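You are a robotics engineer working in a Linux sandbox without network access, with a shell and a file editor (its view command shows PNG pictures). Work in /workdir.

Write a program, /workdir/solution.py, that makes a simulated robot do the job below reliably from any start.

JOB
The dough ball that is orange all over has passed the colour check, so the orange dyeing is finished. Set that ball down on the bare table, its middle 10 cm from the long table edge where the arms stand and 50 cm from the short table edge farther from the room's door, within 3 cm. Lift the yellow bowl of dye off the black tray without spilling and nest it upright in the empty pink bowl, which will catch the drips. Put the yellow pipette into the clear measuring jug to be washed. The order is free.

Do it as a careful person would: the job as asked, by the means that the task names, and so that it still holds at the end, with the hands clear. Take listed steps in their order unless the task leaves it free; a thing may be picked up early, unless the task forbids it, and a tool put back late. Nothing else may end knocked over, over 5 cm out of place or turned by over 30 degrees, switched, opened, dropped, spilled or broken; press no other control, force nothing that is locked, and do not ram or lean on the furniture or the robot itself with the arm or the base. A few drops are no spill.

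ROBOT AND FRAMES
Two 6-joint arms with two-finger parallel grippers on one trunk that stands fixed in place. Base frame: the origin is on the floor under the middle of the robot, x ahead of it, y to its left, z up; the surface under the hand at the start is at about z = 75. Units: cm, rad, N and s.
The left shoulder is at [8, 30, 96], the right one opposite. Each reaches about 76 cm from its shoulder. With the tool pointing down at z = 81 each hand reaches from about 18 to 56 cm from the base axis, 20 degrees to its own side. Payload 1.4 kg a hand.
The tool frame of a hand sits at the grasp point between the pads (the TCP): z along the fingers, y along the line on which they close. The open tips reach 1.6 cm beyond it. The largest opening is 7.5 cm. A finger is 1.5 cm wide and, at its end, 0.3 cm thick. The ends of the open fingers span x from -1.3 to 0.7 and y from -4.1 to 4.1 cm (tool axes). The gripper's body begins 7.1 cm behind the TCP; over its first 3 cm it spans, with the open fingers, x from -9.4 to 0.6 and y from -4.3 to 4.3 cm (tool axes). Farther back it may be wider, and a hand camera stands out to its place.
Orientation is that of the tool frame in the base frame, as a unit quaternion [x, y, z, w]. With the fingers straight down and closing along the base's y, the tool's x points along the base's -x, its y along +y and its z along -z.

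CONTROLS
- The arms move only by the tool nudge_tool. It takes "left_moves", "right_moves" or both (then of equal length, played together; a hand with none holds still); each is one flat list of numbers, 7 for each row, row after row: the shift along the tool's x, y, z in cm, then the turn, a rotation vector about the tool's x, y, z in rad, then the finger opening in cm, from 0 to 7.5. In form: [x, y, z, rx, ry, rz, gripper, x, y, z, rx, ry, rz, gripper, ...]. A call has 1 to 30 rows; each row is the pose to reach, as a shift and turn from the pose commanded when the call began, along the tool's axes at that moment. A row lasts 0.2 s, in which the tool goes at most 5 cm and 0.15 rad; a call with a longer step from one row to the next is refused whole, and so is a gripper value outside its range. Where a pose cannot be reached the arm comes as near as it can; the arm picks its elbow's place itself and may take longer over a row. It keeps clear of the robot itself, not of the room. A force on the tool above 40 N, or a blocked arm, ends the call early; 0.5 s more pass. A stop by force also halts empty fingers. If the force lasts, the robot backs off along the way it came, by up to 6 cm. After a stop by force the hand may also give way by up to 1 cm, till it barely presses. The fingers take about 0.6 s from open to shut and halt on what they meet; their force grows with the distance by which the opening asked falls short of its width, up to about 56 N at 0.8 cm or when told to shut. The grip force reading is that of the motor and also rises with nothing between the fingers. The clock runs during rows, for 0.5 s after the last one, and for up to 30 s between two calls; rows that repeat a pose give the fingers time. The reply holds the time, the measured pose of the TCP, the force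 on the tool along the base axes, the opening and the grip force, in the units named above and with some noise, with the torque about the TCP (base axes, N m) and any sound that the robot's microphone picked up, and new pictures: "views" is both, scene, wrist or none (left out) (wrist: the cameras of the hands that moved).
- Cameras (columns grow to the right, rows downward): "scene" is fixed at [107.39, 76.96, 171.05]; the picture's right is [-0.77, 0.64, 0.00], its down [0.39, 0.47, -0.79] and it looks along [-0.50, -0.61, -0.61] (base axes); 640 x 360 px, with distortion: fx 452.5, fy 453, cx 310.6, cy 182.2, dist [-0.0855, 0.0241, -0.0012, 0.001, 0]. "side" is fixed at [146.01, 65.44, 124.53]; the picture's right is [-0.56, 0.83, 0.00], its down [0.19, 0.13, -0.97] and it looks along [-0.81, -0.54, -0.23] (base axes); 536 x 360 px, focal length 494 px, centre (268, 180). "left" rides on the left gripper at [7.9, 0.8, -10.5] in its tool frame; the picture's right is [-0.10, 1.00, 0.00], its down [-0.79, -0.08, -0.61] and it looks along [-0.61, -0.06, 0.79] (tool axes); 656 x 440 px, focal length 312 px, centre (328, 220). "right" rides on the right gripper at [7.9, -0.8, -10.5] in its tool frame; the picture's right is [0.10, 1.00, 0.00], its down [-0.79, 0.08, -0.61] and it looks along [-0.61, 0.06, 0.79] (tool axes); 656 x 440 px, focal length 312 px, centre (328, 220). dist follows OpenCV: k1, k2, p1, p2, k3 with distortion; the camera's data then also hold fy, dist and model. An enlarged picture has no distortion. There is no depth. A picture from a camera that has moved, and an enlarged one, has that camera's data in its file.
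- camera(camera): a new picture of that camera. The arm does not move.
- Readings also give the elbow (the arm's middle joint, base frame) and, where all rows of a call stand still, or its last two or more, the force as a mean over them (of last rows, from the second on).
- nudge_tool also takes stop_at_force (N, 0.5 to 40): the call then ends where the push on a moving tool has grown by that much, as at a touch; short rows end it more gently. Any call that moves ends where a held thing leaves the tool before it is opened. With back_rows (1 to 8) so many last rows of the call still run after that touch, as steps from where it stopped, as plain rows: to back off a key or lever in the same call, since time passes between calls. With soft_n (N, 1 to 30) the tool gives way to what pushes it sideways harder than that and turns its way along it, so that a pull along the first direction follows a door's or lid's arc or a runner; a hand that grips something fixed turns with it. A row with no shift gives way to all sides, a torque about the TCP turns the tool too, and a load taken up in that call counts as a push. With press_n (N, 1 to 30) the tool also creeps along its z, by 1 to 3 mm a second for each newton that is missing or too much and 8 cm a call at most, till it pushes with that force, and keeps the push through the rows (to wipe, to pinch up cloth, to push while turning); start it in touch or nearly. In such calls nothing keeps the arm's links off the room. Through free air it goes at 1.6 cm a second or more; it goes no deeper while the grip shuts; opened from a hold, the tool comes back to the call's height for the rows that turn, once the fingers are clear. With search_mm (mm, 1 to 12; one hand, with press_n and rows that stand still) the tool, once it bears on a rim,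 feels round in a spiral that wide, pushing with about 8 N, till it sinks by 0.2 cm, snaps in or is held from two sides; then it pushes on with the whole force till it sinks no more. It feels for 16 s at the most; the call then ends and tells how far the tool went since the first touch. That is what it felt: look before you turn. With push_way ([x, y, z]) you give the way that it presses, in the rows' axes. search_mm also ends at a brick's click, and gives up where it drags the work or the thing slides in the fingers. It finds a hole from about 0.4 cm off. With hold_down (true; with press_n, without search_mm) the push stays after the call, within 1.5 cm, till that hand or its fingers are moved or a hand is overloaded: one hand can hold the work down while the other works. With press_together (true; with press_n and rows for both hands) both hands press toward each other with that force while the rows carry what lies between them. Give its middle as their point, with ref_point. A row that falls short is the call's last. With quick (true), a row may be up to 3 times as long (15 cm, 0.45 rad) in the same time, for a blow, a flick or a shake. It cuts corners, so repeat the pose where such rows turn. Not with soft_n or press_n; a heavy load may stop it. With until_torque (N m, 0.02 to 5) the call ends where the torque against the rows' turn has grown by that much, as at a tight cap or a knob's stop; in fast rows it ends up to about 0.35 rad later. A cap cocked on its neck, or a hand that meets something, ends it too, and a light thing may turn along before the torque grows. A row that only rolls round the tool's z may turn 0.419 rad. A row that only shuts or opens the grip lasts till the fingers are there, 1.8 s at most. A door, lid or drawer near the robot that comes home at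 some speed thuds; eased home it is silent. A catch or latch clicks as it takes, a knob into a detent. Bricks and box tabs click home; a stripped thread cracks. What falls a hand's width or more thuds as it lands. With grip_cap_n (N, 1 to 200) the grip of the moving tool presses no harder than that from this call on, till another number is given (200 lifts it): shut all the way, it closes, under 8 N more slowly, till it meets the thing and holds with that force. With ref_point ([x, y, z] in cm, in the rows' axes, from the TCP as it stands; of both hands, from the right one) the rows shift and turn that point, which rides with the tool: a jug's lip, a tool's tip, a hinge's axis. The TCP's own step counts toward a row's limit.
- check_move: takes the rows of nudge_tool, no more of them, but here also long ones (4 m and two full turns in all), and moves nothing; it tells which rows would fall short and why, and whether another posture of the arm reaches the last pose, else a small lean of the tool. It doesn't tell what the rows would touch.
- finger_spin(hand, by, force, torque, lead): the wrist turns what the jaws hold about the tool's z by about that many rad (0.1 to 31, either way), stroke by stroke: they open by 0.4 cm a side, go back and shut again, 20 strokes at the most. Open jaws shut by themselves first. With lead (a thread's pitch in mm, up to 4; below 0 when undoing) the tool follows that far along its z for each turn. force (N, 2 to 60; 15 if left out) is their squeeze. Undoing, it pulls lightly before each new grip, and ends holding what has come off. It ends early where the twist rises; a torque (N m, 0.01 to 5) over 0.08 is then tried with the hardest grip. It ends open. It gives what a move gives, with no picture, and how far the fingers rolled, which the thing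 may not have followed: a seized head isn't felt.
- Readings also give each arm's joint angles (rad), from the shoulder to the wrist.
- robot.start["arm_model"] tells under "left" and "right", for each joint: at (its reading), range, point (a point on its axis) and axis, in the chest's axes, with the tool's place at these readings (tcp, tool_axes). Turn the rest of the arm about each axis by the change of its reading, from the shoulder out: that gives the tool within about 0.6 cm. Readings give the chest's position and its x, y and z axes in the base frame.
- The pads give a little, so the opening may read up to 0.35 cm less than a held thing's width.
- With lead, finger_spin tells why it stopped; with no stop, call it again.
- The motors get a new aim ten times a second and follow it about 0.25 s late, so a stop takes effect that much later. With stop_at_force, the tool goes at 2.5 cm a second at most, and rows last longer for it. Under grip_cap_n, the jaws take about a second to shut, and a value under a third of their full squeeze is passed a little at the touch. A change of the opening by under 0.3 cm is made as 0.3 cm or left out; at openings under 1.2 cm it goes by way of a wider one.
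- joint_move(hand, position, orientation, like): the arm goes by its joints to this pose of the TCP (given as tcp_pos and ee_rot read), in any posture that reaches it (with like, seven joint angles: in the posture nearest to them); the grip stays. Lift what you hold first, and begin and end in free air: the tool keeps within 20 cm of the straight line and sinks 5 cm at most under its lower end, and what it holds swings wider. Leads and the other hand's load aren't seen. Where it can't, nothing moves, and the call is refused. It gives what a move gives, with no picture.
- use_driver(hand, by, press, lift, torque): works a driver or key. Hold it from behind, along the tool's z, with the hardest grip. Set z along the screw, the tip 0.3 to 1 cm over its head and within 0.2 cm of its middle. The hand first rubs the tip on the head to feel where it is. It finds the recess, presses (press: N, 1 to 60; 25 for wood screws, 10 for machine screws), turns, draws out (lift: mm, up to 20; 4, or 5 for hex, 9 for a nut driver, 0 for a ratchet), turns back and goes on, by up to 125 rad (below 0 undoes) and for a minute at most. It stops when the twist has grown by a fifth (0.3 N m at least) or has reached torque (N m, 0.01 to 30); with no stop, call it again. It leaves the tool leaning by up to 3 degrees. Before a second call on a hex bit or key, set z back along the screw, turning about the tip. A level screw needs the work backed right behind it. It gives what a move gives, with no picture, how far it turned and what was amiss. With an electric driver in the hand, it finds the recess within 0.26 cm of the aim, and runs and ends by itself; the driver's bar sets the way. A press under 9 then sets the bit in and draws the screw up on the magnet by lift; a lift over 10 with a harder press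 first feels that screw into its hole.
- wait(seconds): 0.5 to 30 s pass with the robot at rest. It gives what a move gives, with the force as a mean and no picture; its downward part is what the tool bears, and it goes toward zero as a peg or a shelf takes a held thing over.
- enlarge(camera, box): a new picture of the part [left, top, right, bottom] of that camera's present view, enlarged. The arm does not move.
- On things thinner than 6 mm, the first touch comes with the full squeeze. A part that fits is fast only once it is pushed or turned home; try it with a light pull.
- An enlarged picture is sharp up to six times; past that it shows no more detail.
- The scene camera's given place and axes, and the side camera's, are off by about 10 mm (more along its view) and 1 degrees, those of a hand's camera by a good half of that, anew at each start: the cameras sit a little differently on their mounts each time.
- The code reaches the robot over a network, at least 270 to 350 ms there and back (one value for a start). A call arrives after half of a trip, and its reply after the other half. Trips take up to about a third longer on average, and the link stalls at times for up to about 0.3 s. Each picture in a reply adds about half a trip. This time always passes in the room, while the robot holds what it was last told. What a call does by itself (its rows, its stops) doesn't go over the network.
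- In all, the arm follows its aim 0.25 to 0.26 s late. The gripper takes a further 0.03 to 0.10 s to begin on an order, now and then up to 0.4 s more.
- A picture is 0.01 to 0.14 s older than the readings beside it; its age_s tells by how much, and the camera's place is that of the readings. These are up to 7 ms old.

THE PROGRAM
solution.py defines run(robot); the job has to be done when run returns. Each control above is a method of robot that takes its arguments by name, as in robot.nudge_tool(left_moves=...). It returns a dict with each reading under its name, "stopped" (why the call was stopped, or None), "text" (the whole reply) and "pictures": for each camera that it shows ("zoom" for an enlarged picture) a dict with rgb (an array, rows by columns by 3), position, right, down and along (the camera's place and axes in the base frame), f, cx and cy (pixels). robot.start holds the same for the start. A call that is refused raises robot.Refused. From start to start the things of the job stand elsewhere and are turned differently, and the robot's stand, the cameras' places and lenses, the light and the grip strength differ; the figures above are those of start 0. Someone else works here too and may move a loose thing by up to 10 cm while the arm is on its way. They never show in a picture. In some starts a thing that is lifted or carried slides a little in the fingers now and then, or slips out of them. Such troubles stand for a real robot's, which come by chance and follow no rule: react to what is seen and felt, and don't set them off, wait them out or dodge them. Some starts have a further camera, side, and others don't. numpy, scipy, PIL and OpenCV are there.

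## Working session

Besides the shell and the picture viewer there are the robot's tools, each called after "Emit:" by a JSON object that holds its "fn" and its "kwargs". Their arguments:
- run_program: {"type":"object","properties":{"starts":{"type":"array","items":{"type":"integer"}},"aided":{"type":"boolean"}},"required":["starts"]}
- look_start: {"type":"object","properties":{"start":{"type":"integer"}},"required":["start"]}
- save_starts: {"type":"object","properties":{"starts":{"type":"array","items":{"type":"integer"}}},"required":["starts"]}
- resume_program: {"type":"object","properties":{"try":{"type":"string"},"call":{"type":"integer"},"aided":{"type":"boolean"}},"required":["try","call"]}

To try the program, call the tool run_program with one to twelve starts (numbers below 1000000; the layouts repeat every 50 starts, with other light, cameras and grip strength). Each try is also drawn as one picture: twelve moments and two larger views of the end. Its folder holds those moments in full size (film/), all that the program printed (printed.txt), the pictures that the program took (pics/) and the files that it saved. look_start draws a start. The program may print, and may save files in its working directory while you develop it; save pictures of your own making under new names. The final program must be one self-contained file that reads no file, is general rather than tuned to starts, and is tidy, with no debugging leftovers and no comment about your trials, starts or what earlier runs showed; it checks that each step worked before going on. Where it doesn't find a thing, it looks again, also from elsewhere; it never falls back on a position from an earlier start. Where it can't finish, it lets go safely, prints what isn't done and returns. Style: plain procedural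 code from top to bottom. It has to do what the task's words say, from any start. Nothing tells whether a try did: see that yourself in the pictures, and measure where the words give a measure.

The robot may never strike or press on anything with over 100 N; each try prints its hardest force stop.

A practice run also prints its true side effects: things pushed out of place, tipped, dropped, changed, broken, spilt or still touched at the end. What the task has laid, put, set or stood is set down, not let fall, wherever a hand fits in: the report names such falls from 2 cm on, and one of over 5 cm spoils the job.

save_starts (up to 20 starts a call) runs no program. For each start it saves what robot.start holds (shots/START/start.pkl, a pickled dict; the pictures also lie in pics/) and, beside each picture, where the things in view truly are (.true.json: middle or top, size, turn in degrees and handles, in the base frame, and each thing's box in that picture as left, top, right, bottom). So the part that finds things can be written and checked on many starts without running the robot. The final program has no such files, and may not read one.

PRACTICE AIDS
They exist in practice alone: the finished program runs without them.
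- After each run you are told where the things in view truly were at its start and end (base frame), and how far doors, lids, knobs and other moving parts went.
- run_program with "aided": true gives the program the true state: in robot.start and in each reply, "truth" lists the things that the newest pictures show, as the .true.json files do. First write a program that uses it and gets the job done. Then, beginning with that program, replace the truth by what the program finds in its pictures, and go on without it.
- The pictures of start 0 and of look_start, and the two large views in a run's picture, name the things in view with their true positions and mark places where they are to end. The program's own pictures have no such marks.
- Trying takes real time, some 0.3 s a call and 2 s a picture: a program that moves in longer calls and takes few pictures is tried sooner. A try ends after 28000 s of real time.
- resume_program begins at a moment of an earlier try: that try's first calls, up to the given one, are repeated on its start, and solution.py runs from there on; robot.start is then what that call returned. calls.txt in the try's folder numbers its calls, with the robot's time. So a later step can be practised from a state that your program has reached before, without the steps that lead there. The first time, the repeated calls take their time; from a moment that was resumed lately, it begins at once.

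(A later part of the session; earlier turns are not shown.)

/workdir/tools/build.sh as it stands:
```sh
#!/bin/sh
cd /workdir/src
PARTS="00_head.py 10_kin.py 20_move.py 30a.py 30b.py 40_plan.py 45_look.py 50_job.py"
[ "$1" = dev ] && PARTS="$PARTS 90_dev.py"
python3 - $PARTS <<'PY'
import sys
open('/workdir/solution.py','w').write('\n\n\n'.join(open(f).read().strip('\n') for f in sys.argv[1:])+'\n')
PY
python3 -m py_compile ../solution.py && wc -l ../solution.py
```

```bash
cd /workdir; cat src/40_plan.py src/45_look.py
```

```text
# ---------------------------------------------------------------- planning

LEAST_EASE, ENOUGH_EASE = 0.6, 2.0
HOVER, FAR_LOOK, NEAR_LOOK = 7.0, 9.0, 4.2
PIPETTE_OPENING, BOWL_OPENING = 3.0, 3.0
PINCH_DEPTH = 2.2


def obstacles(w, *left_out):
    """All that stands on the table, but for the named things."""
    return cKDTree(np.vstack([w.clutter] + [outline_of(name, thing) for name, thing in w.things.items()
                                            if name not in left_out]))


def table_spots(w, step):
    """A grid over the part of the table that lies before the robot."""
    inward, along = combinations(np.arange(4.0, 24.0, step), np.arange(-36.0, 36.0, step))
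    return w.table.corner + inward[:, None] * w.table.inward + (along - dot(w.table.corner, w.table.along))[:, None] * w.table.along


def options(**columns):
    return SimpleNamespace(**columns)


def ball_grasps(arm, middle):
    swerve, tilt = combinations(np.arange(-60, 61, 10), np.arange(10, 51, 5))
    frame = tool_frame(heading_to(arm.hand, middle) + swerve, tilt)
    return options(tcp=middle - frame @ [-0.3, 0.0, 0.3], frame=frame, opening=WIDE,
                   cost=0.012 * tilt + 0.003 * abs(swerve))


def bowl_grasps(arm, middle):
    """Pinches of the near rim, the fingers along the wall and the middle of their pads square on it."""
    swerve, extra, lean, roll = combinations(np.arange(-90, 91, 15), [0, 4, 8, 12], np.arange(-40, 41, 10), [-90, 90])
    heading = heading_to(arm.hand, middle) + swerve
    slope = np.degrees(np.arctan2(BOWL_RIM - BOWL_FOOT, BOWL_HEIGHT))
    frame = tool_frame(heading, slope + extra, roll) @ turn([0, 1, 0], lean)
    rim = middle + BOWL_HEIGHT * UP - (BOWL_RIM - 0.1) * level(heading)
    pads = rim + PINCH_DEPTH / 2 * tool_frame(heading, slope)[..., 2]
    return options(tcp=pads - frame @ [-0.3, 0.0, 1.6 - PINCH_DEPTH / 2], frame=frame, opening=BOWL_OPENING,
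                   cost=0.05 * extra + 0.012 * abs(lean) + 0.001 * abs(swerve))


def stem_poses(hand, point, heading, tilt, lean):
    """Fingertips on the table astride the stem, tilted along it toward the heading and leaning across it."""
    frame = turn(UP, heading) @ turn([1, 0, 0], lean) @ tool_frame(180, -tilt)
    tips = placed(hand_outline(hand, 0.8)[:6], np.zeros((len(frame), 3)), frame)
    return at_height(point - frame @ [-0.4, 0.0, 1.2], -tips[..., 2].min(axis=1)), frame


def carrying_grasps(arm, pipette):
    """Grasps of the pipette's stem near its balance point."""
    flip, tilt, lean = combinations([0, 180], np.arange(-50, 31, 5), [-10, -5, 0, 5, 10])
    tcp, frame = stem_poses(arm.hand, pipette.middle, pipette.heading + flip, tilt, lean)
    return options(tcp=tcp, frame=frame, opening=PIPETTE_OPENING, cost=(tilt / 45) ** 2 + 0.05 * abs(lean))


def hanging_grasps(arm, middle, heading, tilt, lean):
    """Grasps near the pipette's thin end, from which the bulb hangs down once the hand is tilted."""
    tcp, frame = stem_poses(arm.hand, middle - 3.6 * level(heading), heading, tilt, lean)
    return options(tcp=tcp, frame=frame, opening=PIPETTE_OPENING, cost=0.04 * (35 - tilt) + 0.05 * abs(lean))


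def way_back(frame):
    """The direction in which the hand comes to a thing and leaves it."""
    return unit(UP - frame[..., 2])


def grasp_ease(arm, grasps, things):
    """The ease of each grasp and of the ways to and from it; a grasp like a failed one counts less."""
    poses = [(grasps.tcp + way, grasps.frame) for way in (0.0, HOVER * UP, FAR_LOOK * way_back(grasps.frame))]
    ease = np.minimum(ease_of(arm, poses, grasps.opening, things), ENOUGH_EASE)
    for tcp, frame in arm.failed:
        ease -= 0.4 * ((apart(grasps.tcp, tcp) < 2.0) & (angle_between(frame, grasps.frame) < 12))
    return ease


def plan_transfer(w, arm, name, grasps, places, things):
    """The best pair of a grasp and a place for this arm, or None if no pair will do."""
    thing, spin = w.things[name], turn(UP, places.turn)
    take, plan = grasp_ease(arm, grasps, things), None
    for i in np.argsort(grasps.cost - take):
        if take[i] < LEAST_EASE or plan and take[i] - grasps.cost[i] - places.cost.min() < plan.score + 0.1:
            continue
        puts = options(tcp=places.middle + spin @ (grasps.tcp[i] - thing.middle), frame=spin @ grasps.frame[i],
                       opening=grasps.opening)
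        ease = np.minimum(grasp_ease(arm, puts, things), take[i])
        score = ease - grasps.cost[i] - places.cost
        j = np.argmax(np.where(ease < LEAST_EASE, -np.inf, score))
        if ease[j] >= LEAST_EASE and (plan is None or score[j] > plan.score):
            plan = SimpleNamespace(arm=arm, thing=thing, tcp=grasps.tcp[i], frame=grasps.frame[i], score=score[j],
                                   opening=grasps.opening, place=places.middle[j], turn=places.turn[j])
    return plan


def round_places(middles, cost=0.0):
    """Places for a round thing, which may be set down turned any way."""
    middles = np.atleast_2d(middles)
    index, angle = combinations(np.arange(len(middles)), np.arange(-90, 91, 15))
    index = index.astype(int)
    return options(middle=middles[index], turn=angle, cost=np.resize(cost, len(middles))[index] + 0.002 * abs(angle))


def plan_ball(w):
    """Straight to the ball's place if an arm reaches both with ease, else to a free spot nearer to that place."""
    ball, things = w.things["ball"], obstacles(w, "ball")
    goal = at_height(w.target, 0.93 * BALL_RADIUS)
    spots = at_height(table_spots(w, 3.0), 0.93 * BALL_RADIUS)
    spots = spots[(gap_to(things, at_height(spots, 1.0)[:, None]) > 3.9) & (inside_edge(w, spots) > 6)]
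    spots = spots[apart(spots, goal) < apart(ball.middle, goal) - 8]
    cost = np.maximum(0.04 * np.max([apart(spots, arm_base(hand)) for hand in SIDE], axis=0) - 1.0, 1.0)
    best = np.argsort(cost)[:12]
    places = round_places(np.vstack([goal, spots[best]]), np.append(0.0, cost[best]))
    return best_of(plan_transfer(w, arm, "ball", ball_grasps(arm, ball.middle), places, things) for arm in w.arms)


def plan_bowl(w):
    places = round_places(w.things["pink"].middle + NESTED_RISE * UP)
    things = obstacles(w, "yellow", "pink")
    return best_of(plan_transfer(w, arm, "yellow", bowl_grasps(arm, w.things["yellow"].middle), places, things)
                   for arm in w.arms)


def plan_nesting(w, arm):
    """The turn of the hand, as near as may be to its present one, with which the held bowl goes into the pink one."""
    angle = np.arange(-120, 121, 5.0)
    frame = turn(UP, angle) @ arm.held.taken_at[1]
    tcp = at_height(w.things["pink"].middle, NESTED_RISE) - frame @ arm.held.middle
    ease = grasp_ease(arm, options(tcp=tcp, frame=frame, opening=BOWL_OPENING), obstacles(w, "pink"))
    return frame[np.argmax(ease - 0.004 * angle_between(tool_pose(arm)[1], frame))] if ease.max() > 0.3 else None


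def plan_insertion(w, arm, end, axis):
    """How to stand a held pipette in the jug, given its lower end and its axis in tool axes."""
    jug, things = w.things["jug"].middle, obstacles(w, "pipette")
    swerve, tilt, ahead, short = combinations(np.arange(-20, 21, 10), np.arange(25, 76, 5), np.arange(-4, 3.1), [0, 0.7, 1.4, 2.5])
    heading = heading_to(arm.hand, jug) + swerve
    frame = tool_frame(heading, tilt)
    low = at_height(jug + ahead[:, None] * level(heading), 0.6 + short)
    tcp = low - frame @ end
    ease = ease_of(arm, [(tcp, frame)], 2.4, things)
    wall = np.minimum(JUG_RIM - apart(low - PIPETTE_LENGTH * frame @ axis, jug), JUG_FOOT - abs(ahead)) - 0.6
    ease = np.minimum(ease, wall)
    score = np.minimum(ease, 1.8) - 0.3 * short - 0.002 * abs(swerve) + 0.5 * (frame @ axis)[:, 2]
    for i in np.argsort(-score)[:60]:
        frames = tool_frame(heading[i], tilt[i] + np.arange(0, 46, 5))
        above = at_height(jug + min(ahead[i], 0) / 2 * level(heading[i]), JUG_HEIGHT + 2.5) - frames @ end
        for k in np.flatnonzero((reach_margin(arm, above, frames) > 0.5) & (ease[i] > LEAST_EASE)):
            way = [np.array(part) for part in zip(*path(arm, (above[k], frames[k]), (tcp[i], frame[i]), 12.0))]
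            if room(arm, *way, 2.4, things).min() > ease[i] - 0.3 and reach_margin(arm, *way).min() > 0:
                return SimpleNamespace(above=(above[k], frames[k]), inside=(tcp[i], frame[i]), score=score[i])
    return None


def plan_washing(w, arm):
    """A grasp of the pipette with which this arm can stand it in the jug."""
    pipette = w.things["pipette"]
    tilt, lean = combinations([25, 30, 35], [-10, -5, 0, 5, 10])
    grasps = hanging_grasps(arm, pipette.middle, np.full(len(tilt), pipette.heading), tilt, lean)
    ease = grasp_ease(arm, grasps, obstacles(w, "pipette"))
    i = np.argmax(np.where(ease < 1.0, -np.inf, ease - grasps.cost))
    axis = level(pipette.heading)
    end = (pipette.middle + PIPETTE_LENGTH / 2 * axis - grasps.tcp[i]) @ grasps.frame[i]
    if ease[i] < 1.0 or plan_insertion(w, arm, end, axis @ grasps.frame[i]) is None:
        return None
    return SimpleNamespace(arm=arm, thing=pipette, tcp=grasps.tcp[i], frame=grasps.frame[i],
                           opening=grasps.opening, end=end, axis=axis @ grasps.frame[i])


def plan_relaying(w, washer):
    """How to lay the pipette where the washing arm can take it the right way."""
    pipette, things = w.things["pipette"], obstacles(w, "pipette")
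    spots = table_spots(w, 2.0)
    index, heading = combinations(np.arange(len(spots)), np.arange(0, 360, 10))
    middle = at_height(spots[index.astype(int)], pipette.middle[2] - TABLE_Z)
    body = middle[:, None] + np.linspace(-0.5, 0.5, 9)[:, None] * PIPETTE_LENGTH * level(heading)[:, None]
    free = np.minimum(gap_to(things, body) - 1.0, inside_edge(w, body).min(axis=1))
    middle, heading, free = middle[free > 1.2], heading[free > 1.2], free[free > 1.2]
    ease = grasp_ease(washer, hanging_grasps(washer, middle, heading, np.full(len(heading), 25.0), 0 * heading), things)
    cost = 0.02 * apart(middle, pipette.middle) - 0.5 * np.minimum(free, 3.0) - ease
    good = [i for i in np.argsort(cost) if ease[i] > 1.5][:150]
    if not good:
        return None
    places = options(middle=middle[good], turn=wrapped(heading[good] - pipette.heading), cost=cost[good])
    return best_of(plan_transfer(w, arm, "pipette", carrying_grasps(arm, pipette), places, things) for arm in w.arms)


# ---------------------------------------------------------------- looking around

NAMES = ("jug", "yellow", "pink", "ball", "pipette")
VANTAGES = {"left": [(10, 27, 25, 8), (-30, 32, 27, 10), (-22, 44, 25, 15), (5, 42, 25, 15)],
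            "right": [(0, 27, 27, 8), (35, 32, 27, 10), (25, 44, 25, 15), (-5, 42, 25, 15),
                      (-45, 42, 25, 15), (-35, 28, 25, 10)]}
NEAR, AFAR = 14.0, 34.0


def survey(w):
    """Look over the table with both hands, calibrate on it, and find its edges and all that is on it."""
    views = []
    for arm in w.arms:
        rise(arm, 9.0, 10.0)
    for swerve in (0, -10):
        for arm in w.arms:
            for heading, *rest in VANTAGES[arm.hand]:
                move(arm, *lookout(arm.hand, heading + swerve, *rest), 14.0)
                views.append(look(arm))
            move(arm, *resting_pose(arm), 14.0)
            own = [view for view in views if view.arm is arm]
            calibrate_mount(arm, own)
            calibrate_colours(arm, own)
        views = [developed(view) for view in views]
        for reach in (10.0, 1.5):
            calibrate_joints(w.arms, views, reach)
        w.table = find_table(views)
        for name in NAMES:
            thing = find_jug(views) if name == "jug" else best_of([find(w, view, name) for view in views])
            if thing:
                w.things[name] = thing
        if w.table and len(w.things) == len(NAMES):
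            break
    if w.table:
        w.target = w.table.corner + FROM_LONG_EDGE * w.table.inward + FROM_SHORT_EDGE * w.table.along
        w.clutter = find_clutter(w, views)


def see(w, arm, name, view=None):
    """Note where the named thing shows, and whatever else has been moved; tell whether that thing shows."""
    view = view or look(arm)
    for holder in w.arms:
        if holder.held:
            tcp, frame = tool_pose(holder)
            view.hidden |= grown(filled(view, project(view, tcp + holder.held.outline @ frame.T)), 8)
    shows = False
    for other in NAMES:
        thing = find(w, view, other) if other == name or other in w.things else None
        if thing and (other == name or thing.score > 0.6 and 2.5 < apart(thing.middle, w.things[other].middle) < 13):
            w.things[other] = thing
            shows |= other == name
    return shows


def by_nearness(w, point):
    return sorted(w.arms, key=lambda arm: apart(point, arm_base(arm.hand)))


def other_arm(w, arm):
    return next(other for other in w.arms if other is not arm)


def make_way(w, arm):
    """Get the other arm out of this one's way."""
    park(other_arm(w, arm), obstacles(w))


def face(w, arm, point, standoff):
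    """Bring a hand's camera to bear on a point, the hand about this far short of it."""
    distance = apart(point, arm_base(arm.hand))
    out = np.clip(distance - standoff, 24.0, 48.0)
    extra = np.clip(distance - out - NEAR, 0.0, 25.0)
    pose = lookout(arm.hand, heading_to(arm.hand, point), out, 21 + 0.25 * extra, 12 + 0.6 * extra)
    if not arm.held:
        arm.opening = WIDE
    travel(arm, *pose, obstacles(w), 10.0 if arm.held else 14.0)


def watch(w, busy, name):
    """Look at a thing with the arm that is not busy with it, from a safe distance."""
    arm = other_arm(w, busy)
    face(w, arm, w.things[name].middle, AFAR)
    return see(w, arm, name)


def look_for(w, name):
    """Look for a thing where it last was, with either hand, and then all over the table."""
    for arm in by_nearness(w, w.things[name].middle) if name in w.things else []:
        make_way(w, arm)
        face(w, arm, w.things[name].middle, NEAR)
        if see(w, arm, name):
            return True
    for arm in w.arms:
        make_way(w, arm)
        arm.opening = WIDE
        for vantage in VANTAGES[arm.hand]:
            travel(arm, *lookout(arm.hand, *vantage), obstacles(w))
            if see(w, arm, name):
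                return True
    return False
```

```bash
cd /workdir; cat src/50_job.py src/90_dev.py; cat tools/summ.py tools/bowl.py
```

```text
# ---------------------------------------------------------------- taking and setting down

GRIP_FORCE = {"ball": 4.5, "pipette": 10.0, "yellow": 200.0}
GRIP_WIDTH = {"ball": (4.0, 6.0), "pipette": (0.25, 1.6), "yellow": (0.15, 1.0)}
RELEASE_OPENING = {"ball": WIDE, "pipette": 2.4, "yellow": BOWL_OPENING}
EASING_SHUT = (2.6, 2.2, 1.8, 1.4, 1.0)


def close_in(w, name, plan):
    """Come down on a thing, looking twice more; the grasp as last seen, or None if things have been moved."""
    arm, tcp, frame = plan.arm, plan.tcp, plan.frame
    make_way(w, arm)
    for step, distance in enumerate([FAR_LOOK, NEAR_LOOK, FAR_LOOK]):
        arm.opening = plan.opening if step else WIDE
        travel(arm, tcp + distance * way_back(frame), frame, obstacles(w), 6.0 if step else 14.0)
        shows, thing = see(w, arm, name), w.things[name]
        turned = wrapped(thing.heading - plan.thing.heading)
        tcp, frame = thing.middle + turn(UP, turned) @ (plan.tcp - plan.thing.middle), turn(UP, turned) @ plan.frame
        if (not shows and distance == FAR_LOOK or apart(thing.middle, plan.thing.middle) > 2.5 or abs(turned) > 12
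                or room(arm, tcp[None], frame[None], plan.opening, obstacles(w, name, "pink"))[0] < 0.1):
            break
        if shows and step:
            return tcp, frame
    arm.failed.append((plan.tcp, plan.frame))
    rise(arm, 5.0)
    return None


def grip(w, name, arm, tcp, frame):
    """Shut the fingers on a thing at this grasp, on the full bowl in small steps, and tell whether they have it."""
    for opening in EASING_SHUT if name == "yellow" else ():
        set_fingers(arm, opening, 1, grip_cap_n=4.0)
    set_fingers(arm, 0.0, 8, grip_cap_n=GRIP_FORCE[name])
    if not GRIP_WIDTH[name][0] < finger_gap(arm) < GRIP_WIDTH[name][1]:
        arm.failed.append((tcp, frame))
        back_off(arm, name)
        return False
    arm.held = in_hand(name, w.things.pop(name), tcp, frame, gap=finger_gap(arm), taken_at=tool_pose(arm))
    return True


def in_hand(name, thing, tcp, frame, **more):
    """A held thing, in tool axes."""
    return SimpleNamespace(name=name, middle=(thing.middle - tcp) @ frame, axis=level(thing.heading) @ frame,
                           outline=(outline_of(name, thing) - tcp) @ frame, **more)


def back_off(arm, name):
    """Open the fingers and draw them clear of a thing."""
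    set_fingers(arm, RELEASE_OPENING[name], 5)
    tcp, frame = tool_pose(arm)
    move(arm, tcp + 3.0 * way_back(frame), frame, 3.0)
    rise(arm, 5.0)


def note_let_go(w, arm):
    """The hand no longer holds its thing, which should now lie right below it."""
    (tcp, frame), held, arm.held = tool_pose(arm), arm.held, None
    w.things[held.name] = new_thing(at_height(tcp + frame @ held.middle, RESTING_HEIGHT[held.name]),
                                    bearing(frame @ held.axis))


def set_down(w, arm, tcp, frame, speed=7.0):
    """Carry the held thing to where it touches down with the tool at this pose, and let go of it."""
    name = arm.held.name
    travel(arm, tcp + 3.0 * UP, frame, obstacles(w), speed)
    settle(arm, tcp + 1.2 * UP, frame, 4.0)
    move(arm, tcp - 0.4 * UP, frame, 2.0, touching=True)
    relax(arm)
    note_let_go(w, arm)
    back_off(arm, name)


def free_hands(w):
    """Put back whatever is still held, and lift the hands clear."""
    for arm in w.arms:
        if arm.held and not holds(arm):
            w.bowl_dropped |= arm.held.name == "yellow"
            note_let_go(w, arm)
        if arm.held:
            make_way(w, arm)
            set_down(w, arm, *arm.held.taken_at, 5.0)
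        elif tool_pose(arm)[0][2] < TABLE_Z + 18:
            arm.sag = np.zeros(6)
            set_fingers(arm, min(finger_gap(arm) + 2.0, WIDE))
            rise(arm, HOVER)


# ---------------------------------------------------------------- the pipette

def take_pipette(w, plan):
    grasp = close_in(w, "pipette", plan)
    if grasp is None:
        return False
    arm, (tcp, frame) = plan.arm, grasp
    settle(arm, tcp + 1.2 * UP, frame)
    move(arm, tcp - 0.6 * UP, frame, 2.0, touching=True)
    relax(arm)
    if not grip(w, "pipette", arm, tcp, frame):
        return False
    rise(arm, 4.0)
    return True


def stand_in_jug(w, arm):
    """Lower the held pipette into the jug, once the other hand's camera has seen that the jug is still there."""
    end = arm.held.middle + PIPETTE_LENGTH / 2 * arm.held.axis
    for _ in range(3):
        make_way(w, arm)
        face(w, arm, w.things["jug"].middle, NEAR)
        if not see(w, arm, "jug") and not watch(w, arm, "jug"):
            break
        jug, way = w.things["jug"], plan_insertion(w, arm, end, arm.held.axis)
        if way is None:
            break
        travel(arm, *way.above, obstacles(w), 10.0)
        settle(arm, *way.above)
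        if watch(w, arm, "jug") and apart(w.things["jug"].middle, jug.middle) > 1.5:
            continue
        w.things["jug"] = jug
        move(arm, *way.inside, 5.0, touching=True)
        arm.held = None
        set_fingers(arm, RELEASE_OPENING["pipette"], 5)
        move(arm, *way.above, 6.0)
        return
    free_hands(w)


def handle_pipette(w):
    """Stand the pipette in the jug, or first lay it where the arm nearer to the jug can take it the right way."""
    if not ("jug" in w.things or look_for(w, "jug")) or not look_for(w, "pipette"):
        return w.things.pop("pipette", None) is not None
    washer = by_nearness(w, w.things["jug"].middle)[0]
    plan = plan_washing(w, washer)
    if plan:
        if take_pipette(w, plan):
            stand_in_jug(w, washer)
        return True
    plan = plan_relaying(w, washer)
    if plan and take_pipette(w, plan):
        frame = turn(UP, plan.turn) @ plan.frame
        set_down(w, plan.arm, plan.place - frame @ plan.arm.held.middle, frame, 9.0)
    return plan is not None


def pipette_done(w):
    """Whether the pipette shows in the jug from two sides, or from one and nowhere else."""
    if "pipette" in w.things or "jug" not in w.things:
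        return False
    sides = []
    for arm in by_nearness(w, w.things["jug"].middle)[::-1]:
        make_way(w, arm)
        face(w, arm, w.things["jug"].middle, NEAR)
        view = look(arm)
        see(w, arm, "jug", view)
        sides.append(in_jug(view, w.things["jug"]))
    return all(sides) or any(sides) and not look_for(w, "pipette")


# ---------------------------------------------------------------- the ball

def handle_ball(w):
    """Set the ball down at its place, or first where the other arm can reach it."""
    plan = "ball" in w.things and plan_ball(w)
    grasp = plan and close_in(w, "ball", plan)
    if grasp:
        arm, frame = plan.arm, turn(UP, plan.turn) @ plan.frame
        settle(arm, *grasp, 4.0)
        w.ball_set_down = False
        if grip(w, "ball", arm, *tool_pose(arm)):
            rise(arm, 3.0, 4.0)
            set_down(w, arm, plan.place - frame @ arm.held.middle, frame)
            w.ball_set_down = True
    return bool(plan)


def ball_done(w):
    return look_for(w, "ball") and w.ball_set_down and apart(w.things["ball"].middle, w.target) < 1.3


# ---------------------------------------------------------------- the bowl

def lift_bowl(arm):
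    """Take up the full bowl's weight, which bends the arm down and in, and lift it straight up."""
    tcp, frame = tool_pose(arm)
    outward = level(heading_to(arm.hand, tcp))
    arm.sag += np.concatenate([0.7 * outward + 1.2 * UP, np.radians(2.2) * np.cross(outward, UP)])
    move(arm, tcp + 2.0 * UP, frame, 2.0)


def look_past_bowl(w, arm):
    """See how the held bowl hangs, and tell whether the pink bowl shows."""
    view, held = look(arm), arm.held
    bowl = track(view, "yellow", view.hidden, view.tcp + view.frame @ held.middle, (0.4, 0.6, 2.0))
    if bowl and bowl.cover > 0.25:
        arm.held = in_hand("yellow", bowl, view.tcp, view.frame, gap=held.gap, taken_at=held.taken_at)
    return see(w, arm, "pink", view)


def over_pink(w, arm, frame, height):
    """The pose at which the held bowl's foot is this high over the middle of the pink bowl."""
    return at_height(w.things["pink"].middle, height) - frame @ arm.held.middle, frame


def nest_bowl(w, arm):
    """Line the held bowl up over the pink one by sight, and lower it in till the fingertips are at the pink rim."""
    for _ in range(5):
        frame = plan_nesting(w, arm)
        if frame is None:
            break
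        travel(arm, *over_pink(w, arm, frame, BOWL_HEIGHT + 2.3), obstacles(w), 6.0)
        settle(arm, *over_pink(w, arm, frame, BOWL_HEIGHT + 2.3), 3.0)
        if not look_past_bowl(w, arm) and not watch(w, arm, "pink"):
            break
        if apart(tool_pose(arm)[0], over_pink(w, arm, frame, 0.0)[0]) > 0.8:
            continue
        entered = over_pink(w, arm, frame, BOWL_HEIGHT - 1.5)
        move(arm, *entered, 3.0, touching=True)
        if tool_pose(arm)[0][2] > entered[0][2] + 0.8:
            rise(arm, 3.0, 3.0)
            continue
        tcp = over_pink(w, arm, frame, NESTED_RISE)[0]
        tips = tcp + hand_outline(arm.hand, arm.held.gap)[:6] @ frame.T
        move(arm, tcp + max(TABLE_Z + BOWL_HEIGHT + 0.4 - tips[:, 2].min(), 0.0) * UP, frame, 2.0, touching=True)
        arm.held, arm.sag = None, np.zeros(6)
        w.things["yellow"] = new_thing(at_height(w.things["pink"].middle, NESTED_RISE))
        back_off(arm, "yellow")
        return
    free_hands(w)


def handle_bowl(w):
    plan = look_for(w, "pink") and look_for(w, "yellow") and plan_bowl(w)
    grasp = plan and close_in(w, "yellow", plan)
    if grasp:
        settle(plan.arm, *grasp, 3.0)
        if grip(w, "yellow", plan.arm, *grasp):
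            lift_bowl(plan.arm)
            look_past_bowl(w, plan.arm)
            nest_bowl(w, plan.arm)
    return bool(plan)


def bowl_done(w):
    """Whether the yellow bowl stands upright at the pink one's place, raised on it, with pink showing below."""
    yellow, pink = w.things.get("yellow"), w.things.get("pink")
    if not (yellow and pink) or apart(yellow.middle, pink.middle) > BOWL_RIM:
        return False
    for arm in by_nearness(w, pink.middle):
        make_way(w, arm)
        face(w, arm, yellow.middle, NEAR)
        view = look(arm)
        upper = track(view, "yellow", view.hidden, at_height(yellow.middle, NESTED_RISE), (2.0, 0.5, 5.0))
        lower = upper and track(view, "pink", view.hidden | grown(upper.silhouette, 2), at_height(upper.middle, 0.0), (2.0, 0.2, 0.5))
        if lower and apart(upper.middle, lower.middle) < 1.5 and upper.axis[2] > np.cos(np.radians(12)):
            w.things.update(yellow=upper, pink=lower)
            return True
    return False


# ---------------------------------------------------------------- the job

STEPS = [("the pipette is not in the jug", handle_pipette, pipette_done),
         ("the orange ball is not at its place", handle_ball, ball_done),
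         ("the yellow bowl is not nested in the pink one", handle_bowl, bowl_done)]
ATTEMPTS = 6


def guarded(w, action, after_stop):
    """What the action tells; if a move is cut short, get the hands free and tell after_stop."""
    for retry in range(4):
        try:
            if not retry:
                return action(w)
            free_hands(w)
            break
        except (Stopped, w.robot.Refused) as reason:
            print("A move was cut short:", reason)
    return after_stop


def carry_out(w, handle, done):
    """Repeat a step until a look shows that it is done, or there is no way left to do it."""
    for _ in range(ATTEMPTS):
        if guarded(w, done, False):
            return True
        if not guarded(w, handle, True):
            break
    return guarded(w, done, False)


def park_both(w):
    for arm in w.arms:
        park(arm, obstacles(w))


def run(robot):
    w = SimpleNamespace(robot=robot, arms=[new_arm(robot, hand) for hand in SIDE], things={},
                        table=None, clutter=None, ball_set_down=False, bowl_dropped=False)
    guarded(w, survey, None)
    if w.clutter is None:
        print("Nothing is done: the table's edges were not found.")
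        return
    for _, handle, done in STEPS:
        carry_out(w, handle, done)
    left_over = [words for words, handle, done in STEPS if not carry_out(w, handle, done)]
    if w.bowl_dropped:
        left_over.append("the yellow bowl slipped out of the fingers, so dye may be spilled")
    guarded(w, park_both, None)
    print("Not done: " + "; ".join(left_over) + "." if left_over else "All three steps are done.")
# ---------------------------------------------------------------- development wrapper
import pickle, sys, time, traceback
SPY = None
class Spy:
    def __init__(s, robot):
        s.r = robot; s.start = robot.start; s.Refused = robot.Refused; s.n = 0; s.keep = []; s.log = open('log.txt', 'w'); s.t = {}; s.w = None
        pickle.dump(dict(robot.start), open('start.pkl', 'wb')); s.note(robot.start)
    def say(s, *a):
        s.log.write(' '.join(str(np.round(x, 2)) if isinstance(x, (np.ndarray, float)) else str(x) for x in a) + '\n'); s.log.flush()
    def note(s, r):
        for t in r.get('truth', []):
            n = t['name']; c = np.array(t['centre'], float)
            if n == 'plastic bowl': n = 'yellow' if t['size'][0] > 11.75 else 'pink'
            if n not in ('yellow', 'pink', 'all-orange dough ball', 'yellow pipette', 'measuring jug') or c[1] > 55: continue
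            if n not in s.t or np.linalg.norm(s.t[n] - c) > 0.25: s.say('      TRUE', n, c, t.get('yaw'), t.get('tilt') or ''); s.t[n] = c
    def __getattr__(s, name):
        def call(**kw):
            chain = '>'.join(f.name for f in traceback.extract_stack()[:-1] if f.filename.endswith('solution.py') and f.name not in ('run', 'send', 'follow', 'g', 'guarded', 'carry_out', '<listcomp>', 'look', 'spied_follow'))
            r = getattr(s.r, name)(**kw); s.n += 1
            hand = 'left' if 'left_moves' in kw or kw.get('camera') == 'left' else 'right'
            if name == 'nudge_tool':
                rows = np.reshape(kw[hand + '_moves'], (-1, 7)); P, R = read_pose(r, hand); q, D = joints_of(hand, P, R)
                extra = [l for l in r['text'].split('\n') if not l.startswith(('time', 'left_', 'right_', 'chest', 'left joints', 'right joints', 'stopped'))]
                s.say(s.n, r['time'], hand[0], chain, len(rows), P.round(1), 'D%.1f' % D, 't%.0f' % np.degrees(np.arccos(-R[2, 2])), 'r%.0f' % q[5], 'F', np.round(r[hand + '_force']).astype(int), 'gap', r[hand + '_finger_gap'], r[hand + '_grasp_force'], r['stopped'] or '', extra or '')
            else: s.say(s.n, r.get('time'), name, kw.get('camera'), chain)
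            s.note(r)
            if r.get('pictures'):
                arm = [a for a in s.w.arms if a.hand == hand][0]
                s.keep.append(dict({k: v for k, v in r.items() if k != 'pictures'}, n=s.n, chain=chain, play=arm.play.copy(), things={k: (v.middle, v.heading) for k, v in s.w.things.items()}, held=arm.held and vars(arm.held).copy(), pictures={c: {k: v for k, v in p.items() if k != 'rgb'} for c, p in r['pictures'].items()}))
            return r
        return call
_run, _follow = run, follow
def spied_follow(arm, poses, touching=False):
    _follow(arm, poses, touching); P, R = tool_pose(arm)
    if np.linalg.norm(P - poses[-1][0]) > 0.35 or touching: SPY.say('         miss', (P - poses[-1][0]).round(1), '%.1f' % angle_between(R, poses[-1][1]), 'sag', arm.sag[:3].round(1))
follow = spied_follow
_settle = settle
def settle(arm, tcp, frame, *a):
    _settle(arm, tcp, frame, *a); P, R = tool_pose(arm); SPY.say('         settled', (P - tcp).round(2), '%.1f' % angle_between(R, frame), 'at', P)
def _brief(p):
    if not isinstance(p, SimpleNamespace): return p if not isinstance(p, np.ndarray) else 'frame'
    return ' '.join('%s=%s' % (k, v.hand if k == 'arm' else np.round(v, 2)) for k, v in vars(p).items() if k in ('arm', 'tcp', 'score', 'place', 'turn', 'middle', 'cover', 'fill') or k == 'heading' and v)
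def _spy_on(name):
    f = globals()[name]
    def g(*a, **k):
        if name == 'survey': SPY.w = a[0]
        w = SPY.w; t = time.process_time(); before = dict(w.things); p = f(*a, **k)
        if name == 'survey':
            SPY.say('   SURVEY %.0fs' % (time.process_time() - t), w.table and w.target, *[x.error.round(1) for x in w.arms])
            pickle.dump(([(x.mount, x.error, x.balance, x.shift) for x in w.arms], w.table, w.clutter), open('survey.pkl', 'wb'))
        elif name == 'see': SPY.say('   SEE', a[2], p) if not p else None
        elif name == 'look_past_bowl': SPY.say('   HELD', a[1].held.middle, 'foot', tool_pose(a[1])[0] + tool_pose(a[1])[1] @ a[1].held.middle)
        else: SPY.say('   ' + name.upper(), _brief(p))
        if name in ('survey', 'see', 'bowl_done'):
            for n, v in w.things.items():
                if before.get(n) is not v: SPY.say('   SEEN' if name != 'see' or n == a[2] else '   MOVED', n, _brief(v))
        return p
    globals()[name] = g
for _n in ('plan_ball', 'plan_bowl', 'plan_washing', 'plan_relaying', 'plan_insertion', 'plan_nesting', 'survey', 'see', 'in_jug', 'look_past_bowl', 'pipette_done', 'ball_done', 'bowl_done'): _spy_on(_n)
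STEPS = [(a, b, globals()[c.__name__]) for a, b, c in STEPS]
def run(robot):
    global SPY
    np.set_printoptions(suppress=True); SPY = Spy(robot)
    try: _run(SPY)
    finally: pickle.dump(SPY.keep, open('log.pkl', 'wb'))
import sys,re,glob,numpy as np
np.set_printoptions(precision=1,suppress=True,linewidth=200)
def vec(s): return np.array([float(x) for x in s.split()])
NM={'all-orange dough ball':'ball','yellow pipette':'pipette','measuring jug':'jug'}
for d in sorted(glob.glob('/workdir/runs/%s_*'%sys.argv[1])):
    T={};T0={};errs={};out=[];sett=[];tilt=0;calls=0;fmax=0
    for l in open(d+'/log.txt'):
        m=re.match(r'\s+TRUE (.*?) \[(.*?)\] (\S+) ?(\S*)',l)
        if m:
            n=NM.get(m[1],m[1]); T[n]=vec(m[2]); T0.setdefault(n,T[n])
            if n=='jug': T[n]=T[n]-1.5*np.array([np.cos(np.radians(float(m[3]))),np.sin(np.radians(float(m[3]))),0])
            if n=='yellow' and m[4]: tilt=max(tilt,float(m[4]))
        m=re.match(r'\s+(SEEN|MOVED) (\w+) middle=\[(.*?)\]',l)
        if m and m[2] in T: errs.setdefault(m[2],[]).append(np.linalg.norm((vec(m[3])-T[m[2]])[:2]))
        if m and m[1]=='MOVED': out.append('MOVED '+m[2])
        m=re.match(r'\s+SURVEY (\S+) \[(.*?)\]',l)
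        if m and 'ball' in T0: out.append('target%s'%(vec(m[2])-T0['ball']-[-13,-42,0])[:2])
        m=re.match(r'\s+settled \[(.*?)\]',l)
        if m: sett.append(np.linalg.norm(vec(m[1])))
        m=re.match(r'\s+SEE (\w+) False',l)
        if m and not last.endswith('handle_bowl>look_past_bowl\n'): out.append('no-'+m[1])
        m=re.match(r'\s+PLAN_(\w+) (.*)',l)
        if m and m[1] in('BALL','BOWL','RELAYING','WASHING') : out.append(m[1][:4].lower()+':'+(m[2][4]+(re.search(r'score=(\S+)',m[2])[1] if 'score' in m[2] else '') if m[2].startswith('arm') else '-'))
        if m and m[1] in('NESTING','INSERTION') and m[2].strip()=='None': out.append('NO-'+m[1])
        if 'IN_JUG False' in l: out.append('not-in-jug')
        if 'stopped' in l: out.append('STOP(%s)'%l.split()[3].replace('handle_',''))
        if 'out of reach' in l: out.append('REACH')
        if 'grip>back_off>set_f' in l: out.append('MISSED')
        if re.match(r'\d',l): last=l
    print(d.split('/')[-1],' '.join(out),'| err',' '.join('%s%.1f'%(k[:3],max(v)) for k,v in errs.items()),'| settle %.2f'%max(sett+[0]),'tilt',tilt,'pink moved',(T['pink']-T0['pink'])[:2] if T else '','yz',T['yellow'][2] if T else '')
import sys,re,glob,numpy as np
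np.set_printoptions(precision=1,suppress=True,linewidth=200)
def vec(s): return np.array([float(x) for x in s.split()])
for d in sorted(x for a in sys.argv[1:] for x in glob.glob('/workdir/runs/%s*'%a)):
    on=False; T={}; out=[]; name=''
    for l in open(d+'/log.txt'):
        if 'PLAN_BOWL' in l: on=True
        m=re.match(r'\s+TRUE (yellow|pink) \[(.*?)\] (\S+) ?(\S*)',l)
        if m:
            c=vec(m[2]); old=T.get(m[1]); T[m[1]]=(c,float(m[3]))
            if on and old is not None:
                dy=(float(m[3])-old[1]+180)%360-180; dd=np.linalg.norm((c-old[0])[:2])
                out.append('%s(%s%s z%.1f%s)'%(m[1][0].upper(),'%.1f'%dd if dd<3 else '-',' y%+.0f'%dy if abs(dy)>3 else '',c[2],' t'+m[4] if m[4] else ''))
        m=re.match(r'\d+ \S+ l \S*?(\w+)>(\w+) \d+ .* t(\d+) r(\S+) F.* gap (\S+) (\S+)',l)
        if m and on and 'handle_bowl' in l:
            k={'grip':'G%s/%s'%(m[5],m[6]),'lift_bowl':'lift t%s r%s'%(m[3],m[4]),'nest_bowl':{'travel':'tr','move':'dn','relax':'rx%s/%s'%(m[5],m[6])}.get(m[2]),'back_off':{'set_fingers':'open','move':'back'}.get(m[2]),'rise':'up'}.get(m[1])
            if k: out.append('|'+k)
    print(d.split('/')[-1][:3]+'_'+d.split('start')[1],' '.join(out))
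```

```bash
cd /workdir; tools/build.sh dev
```

```text
1503 ../solution.py
```

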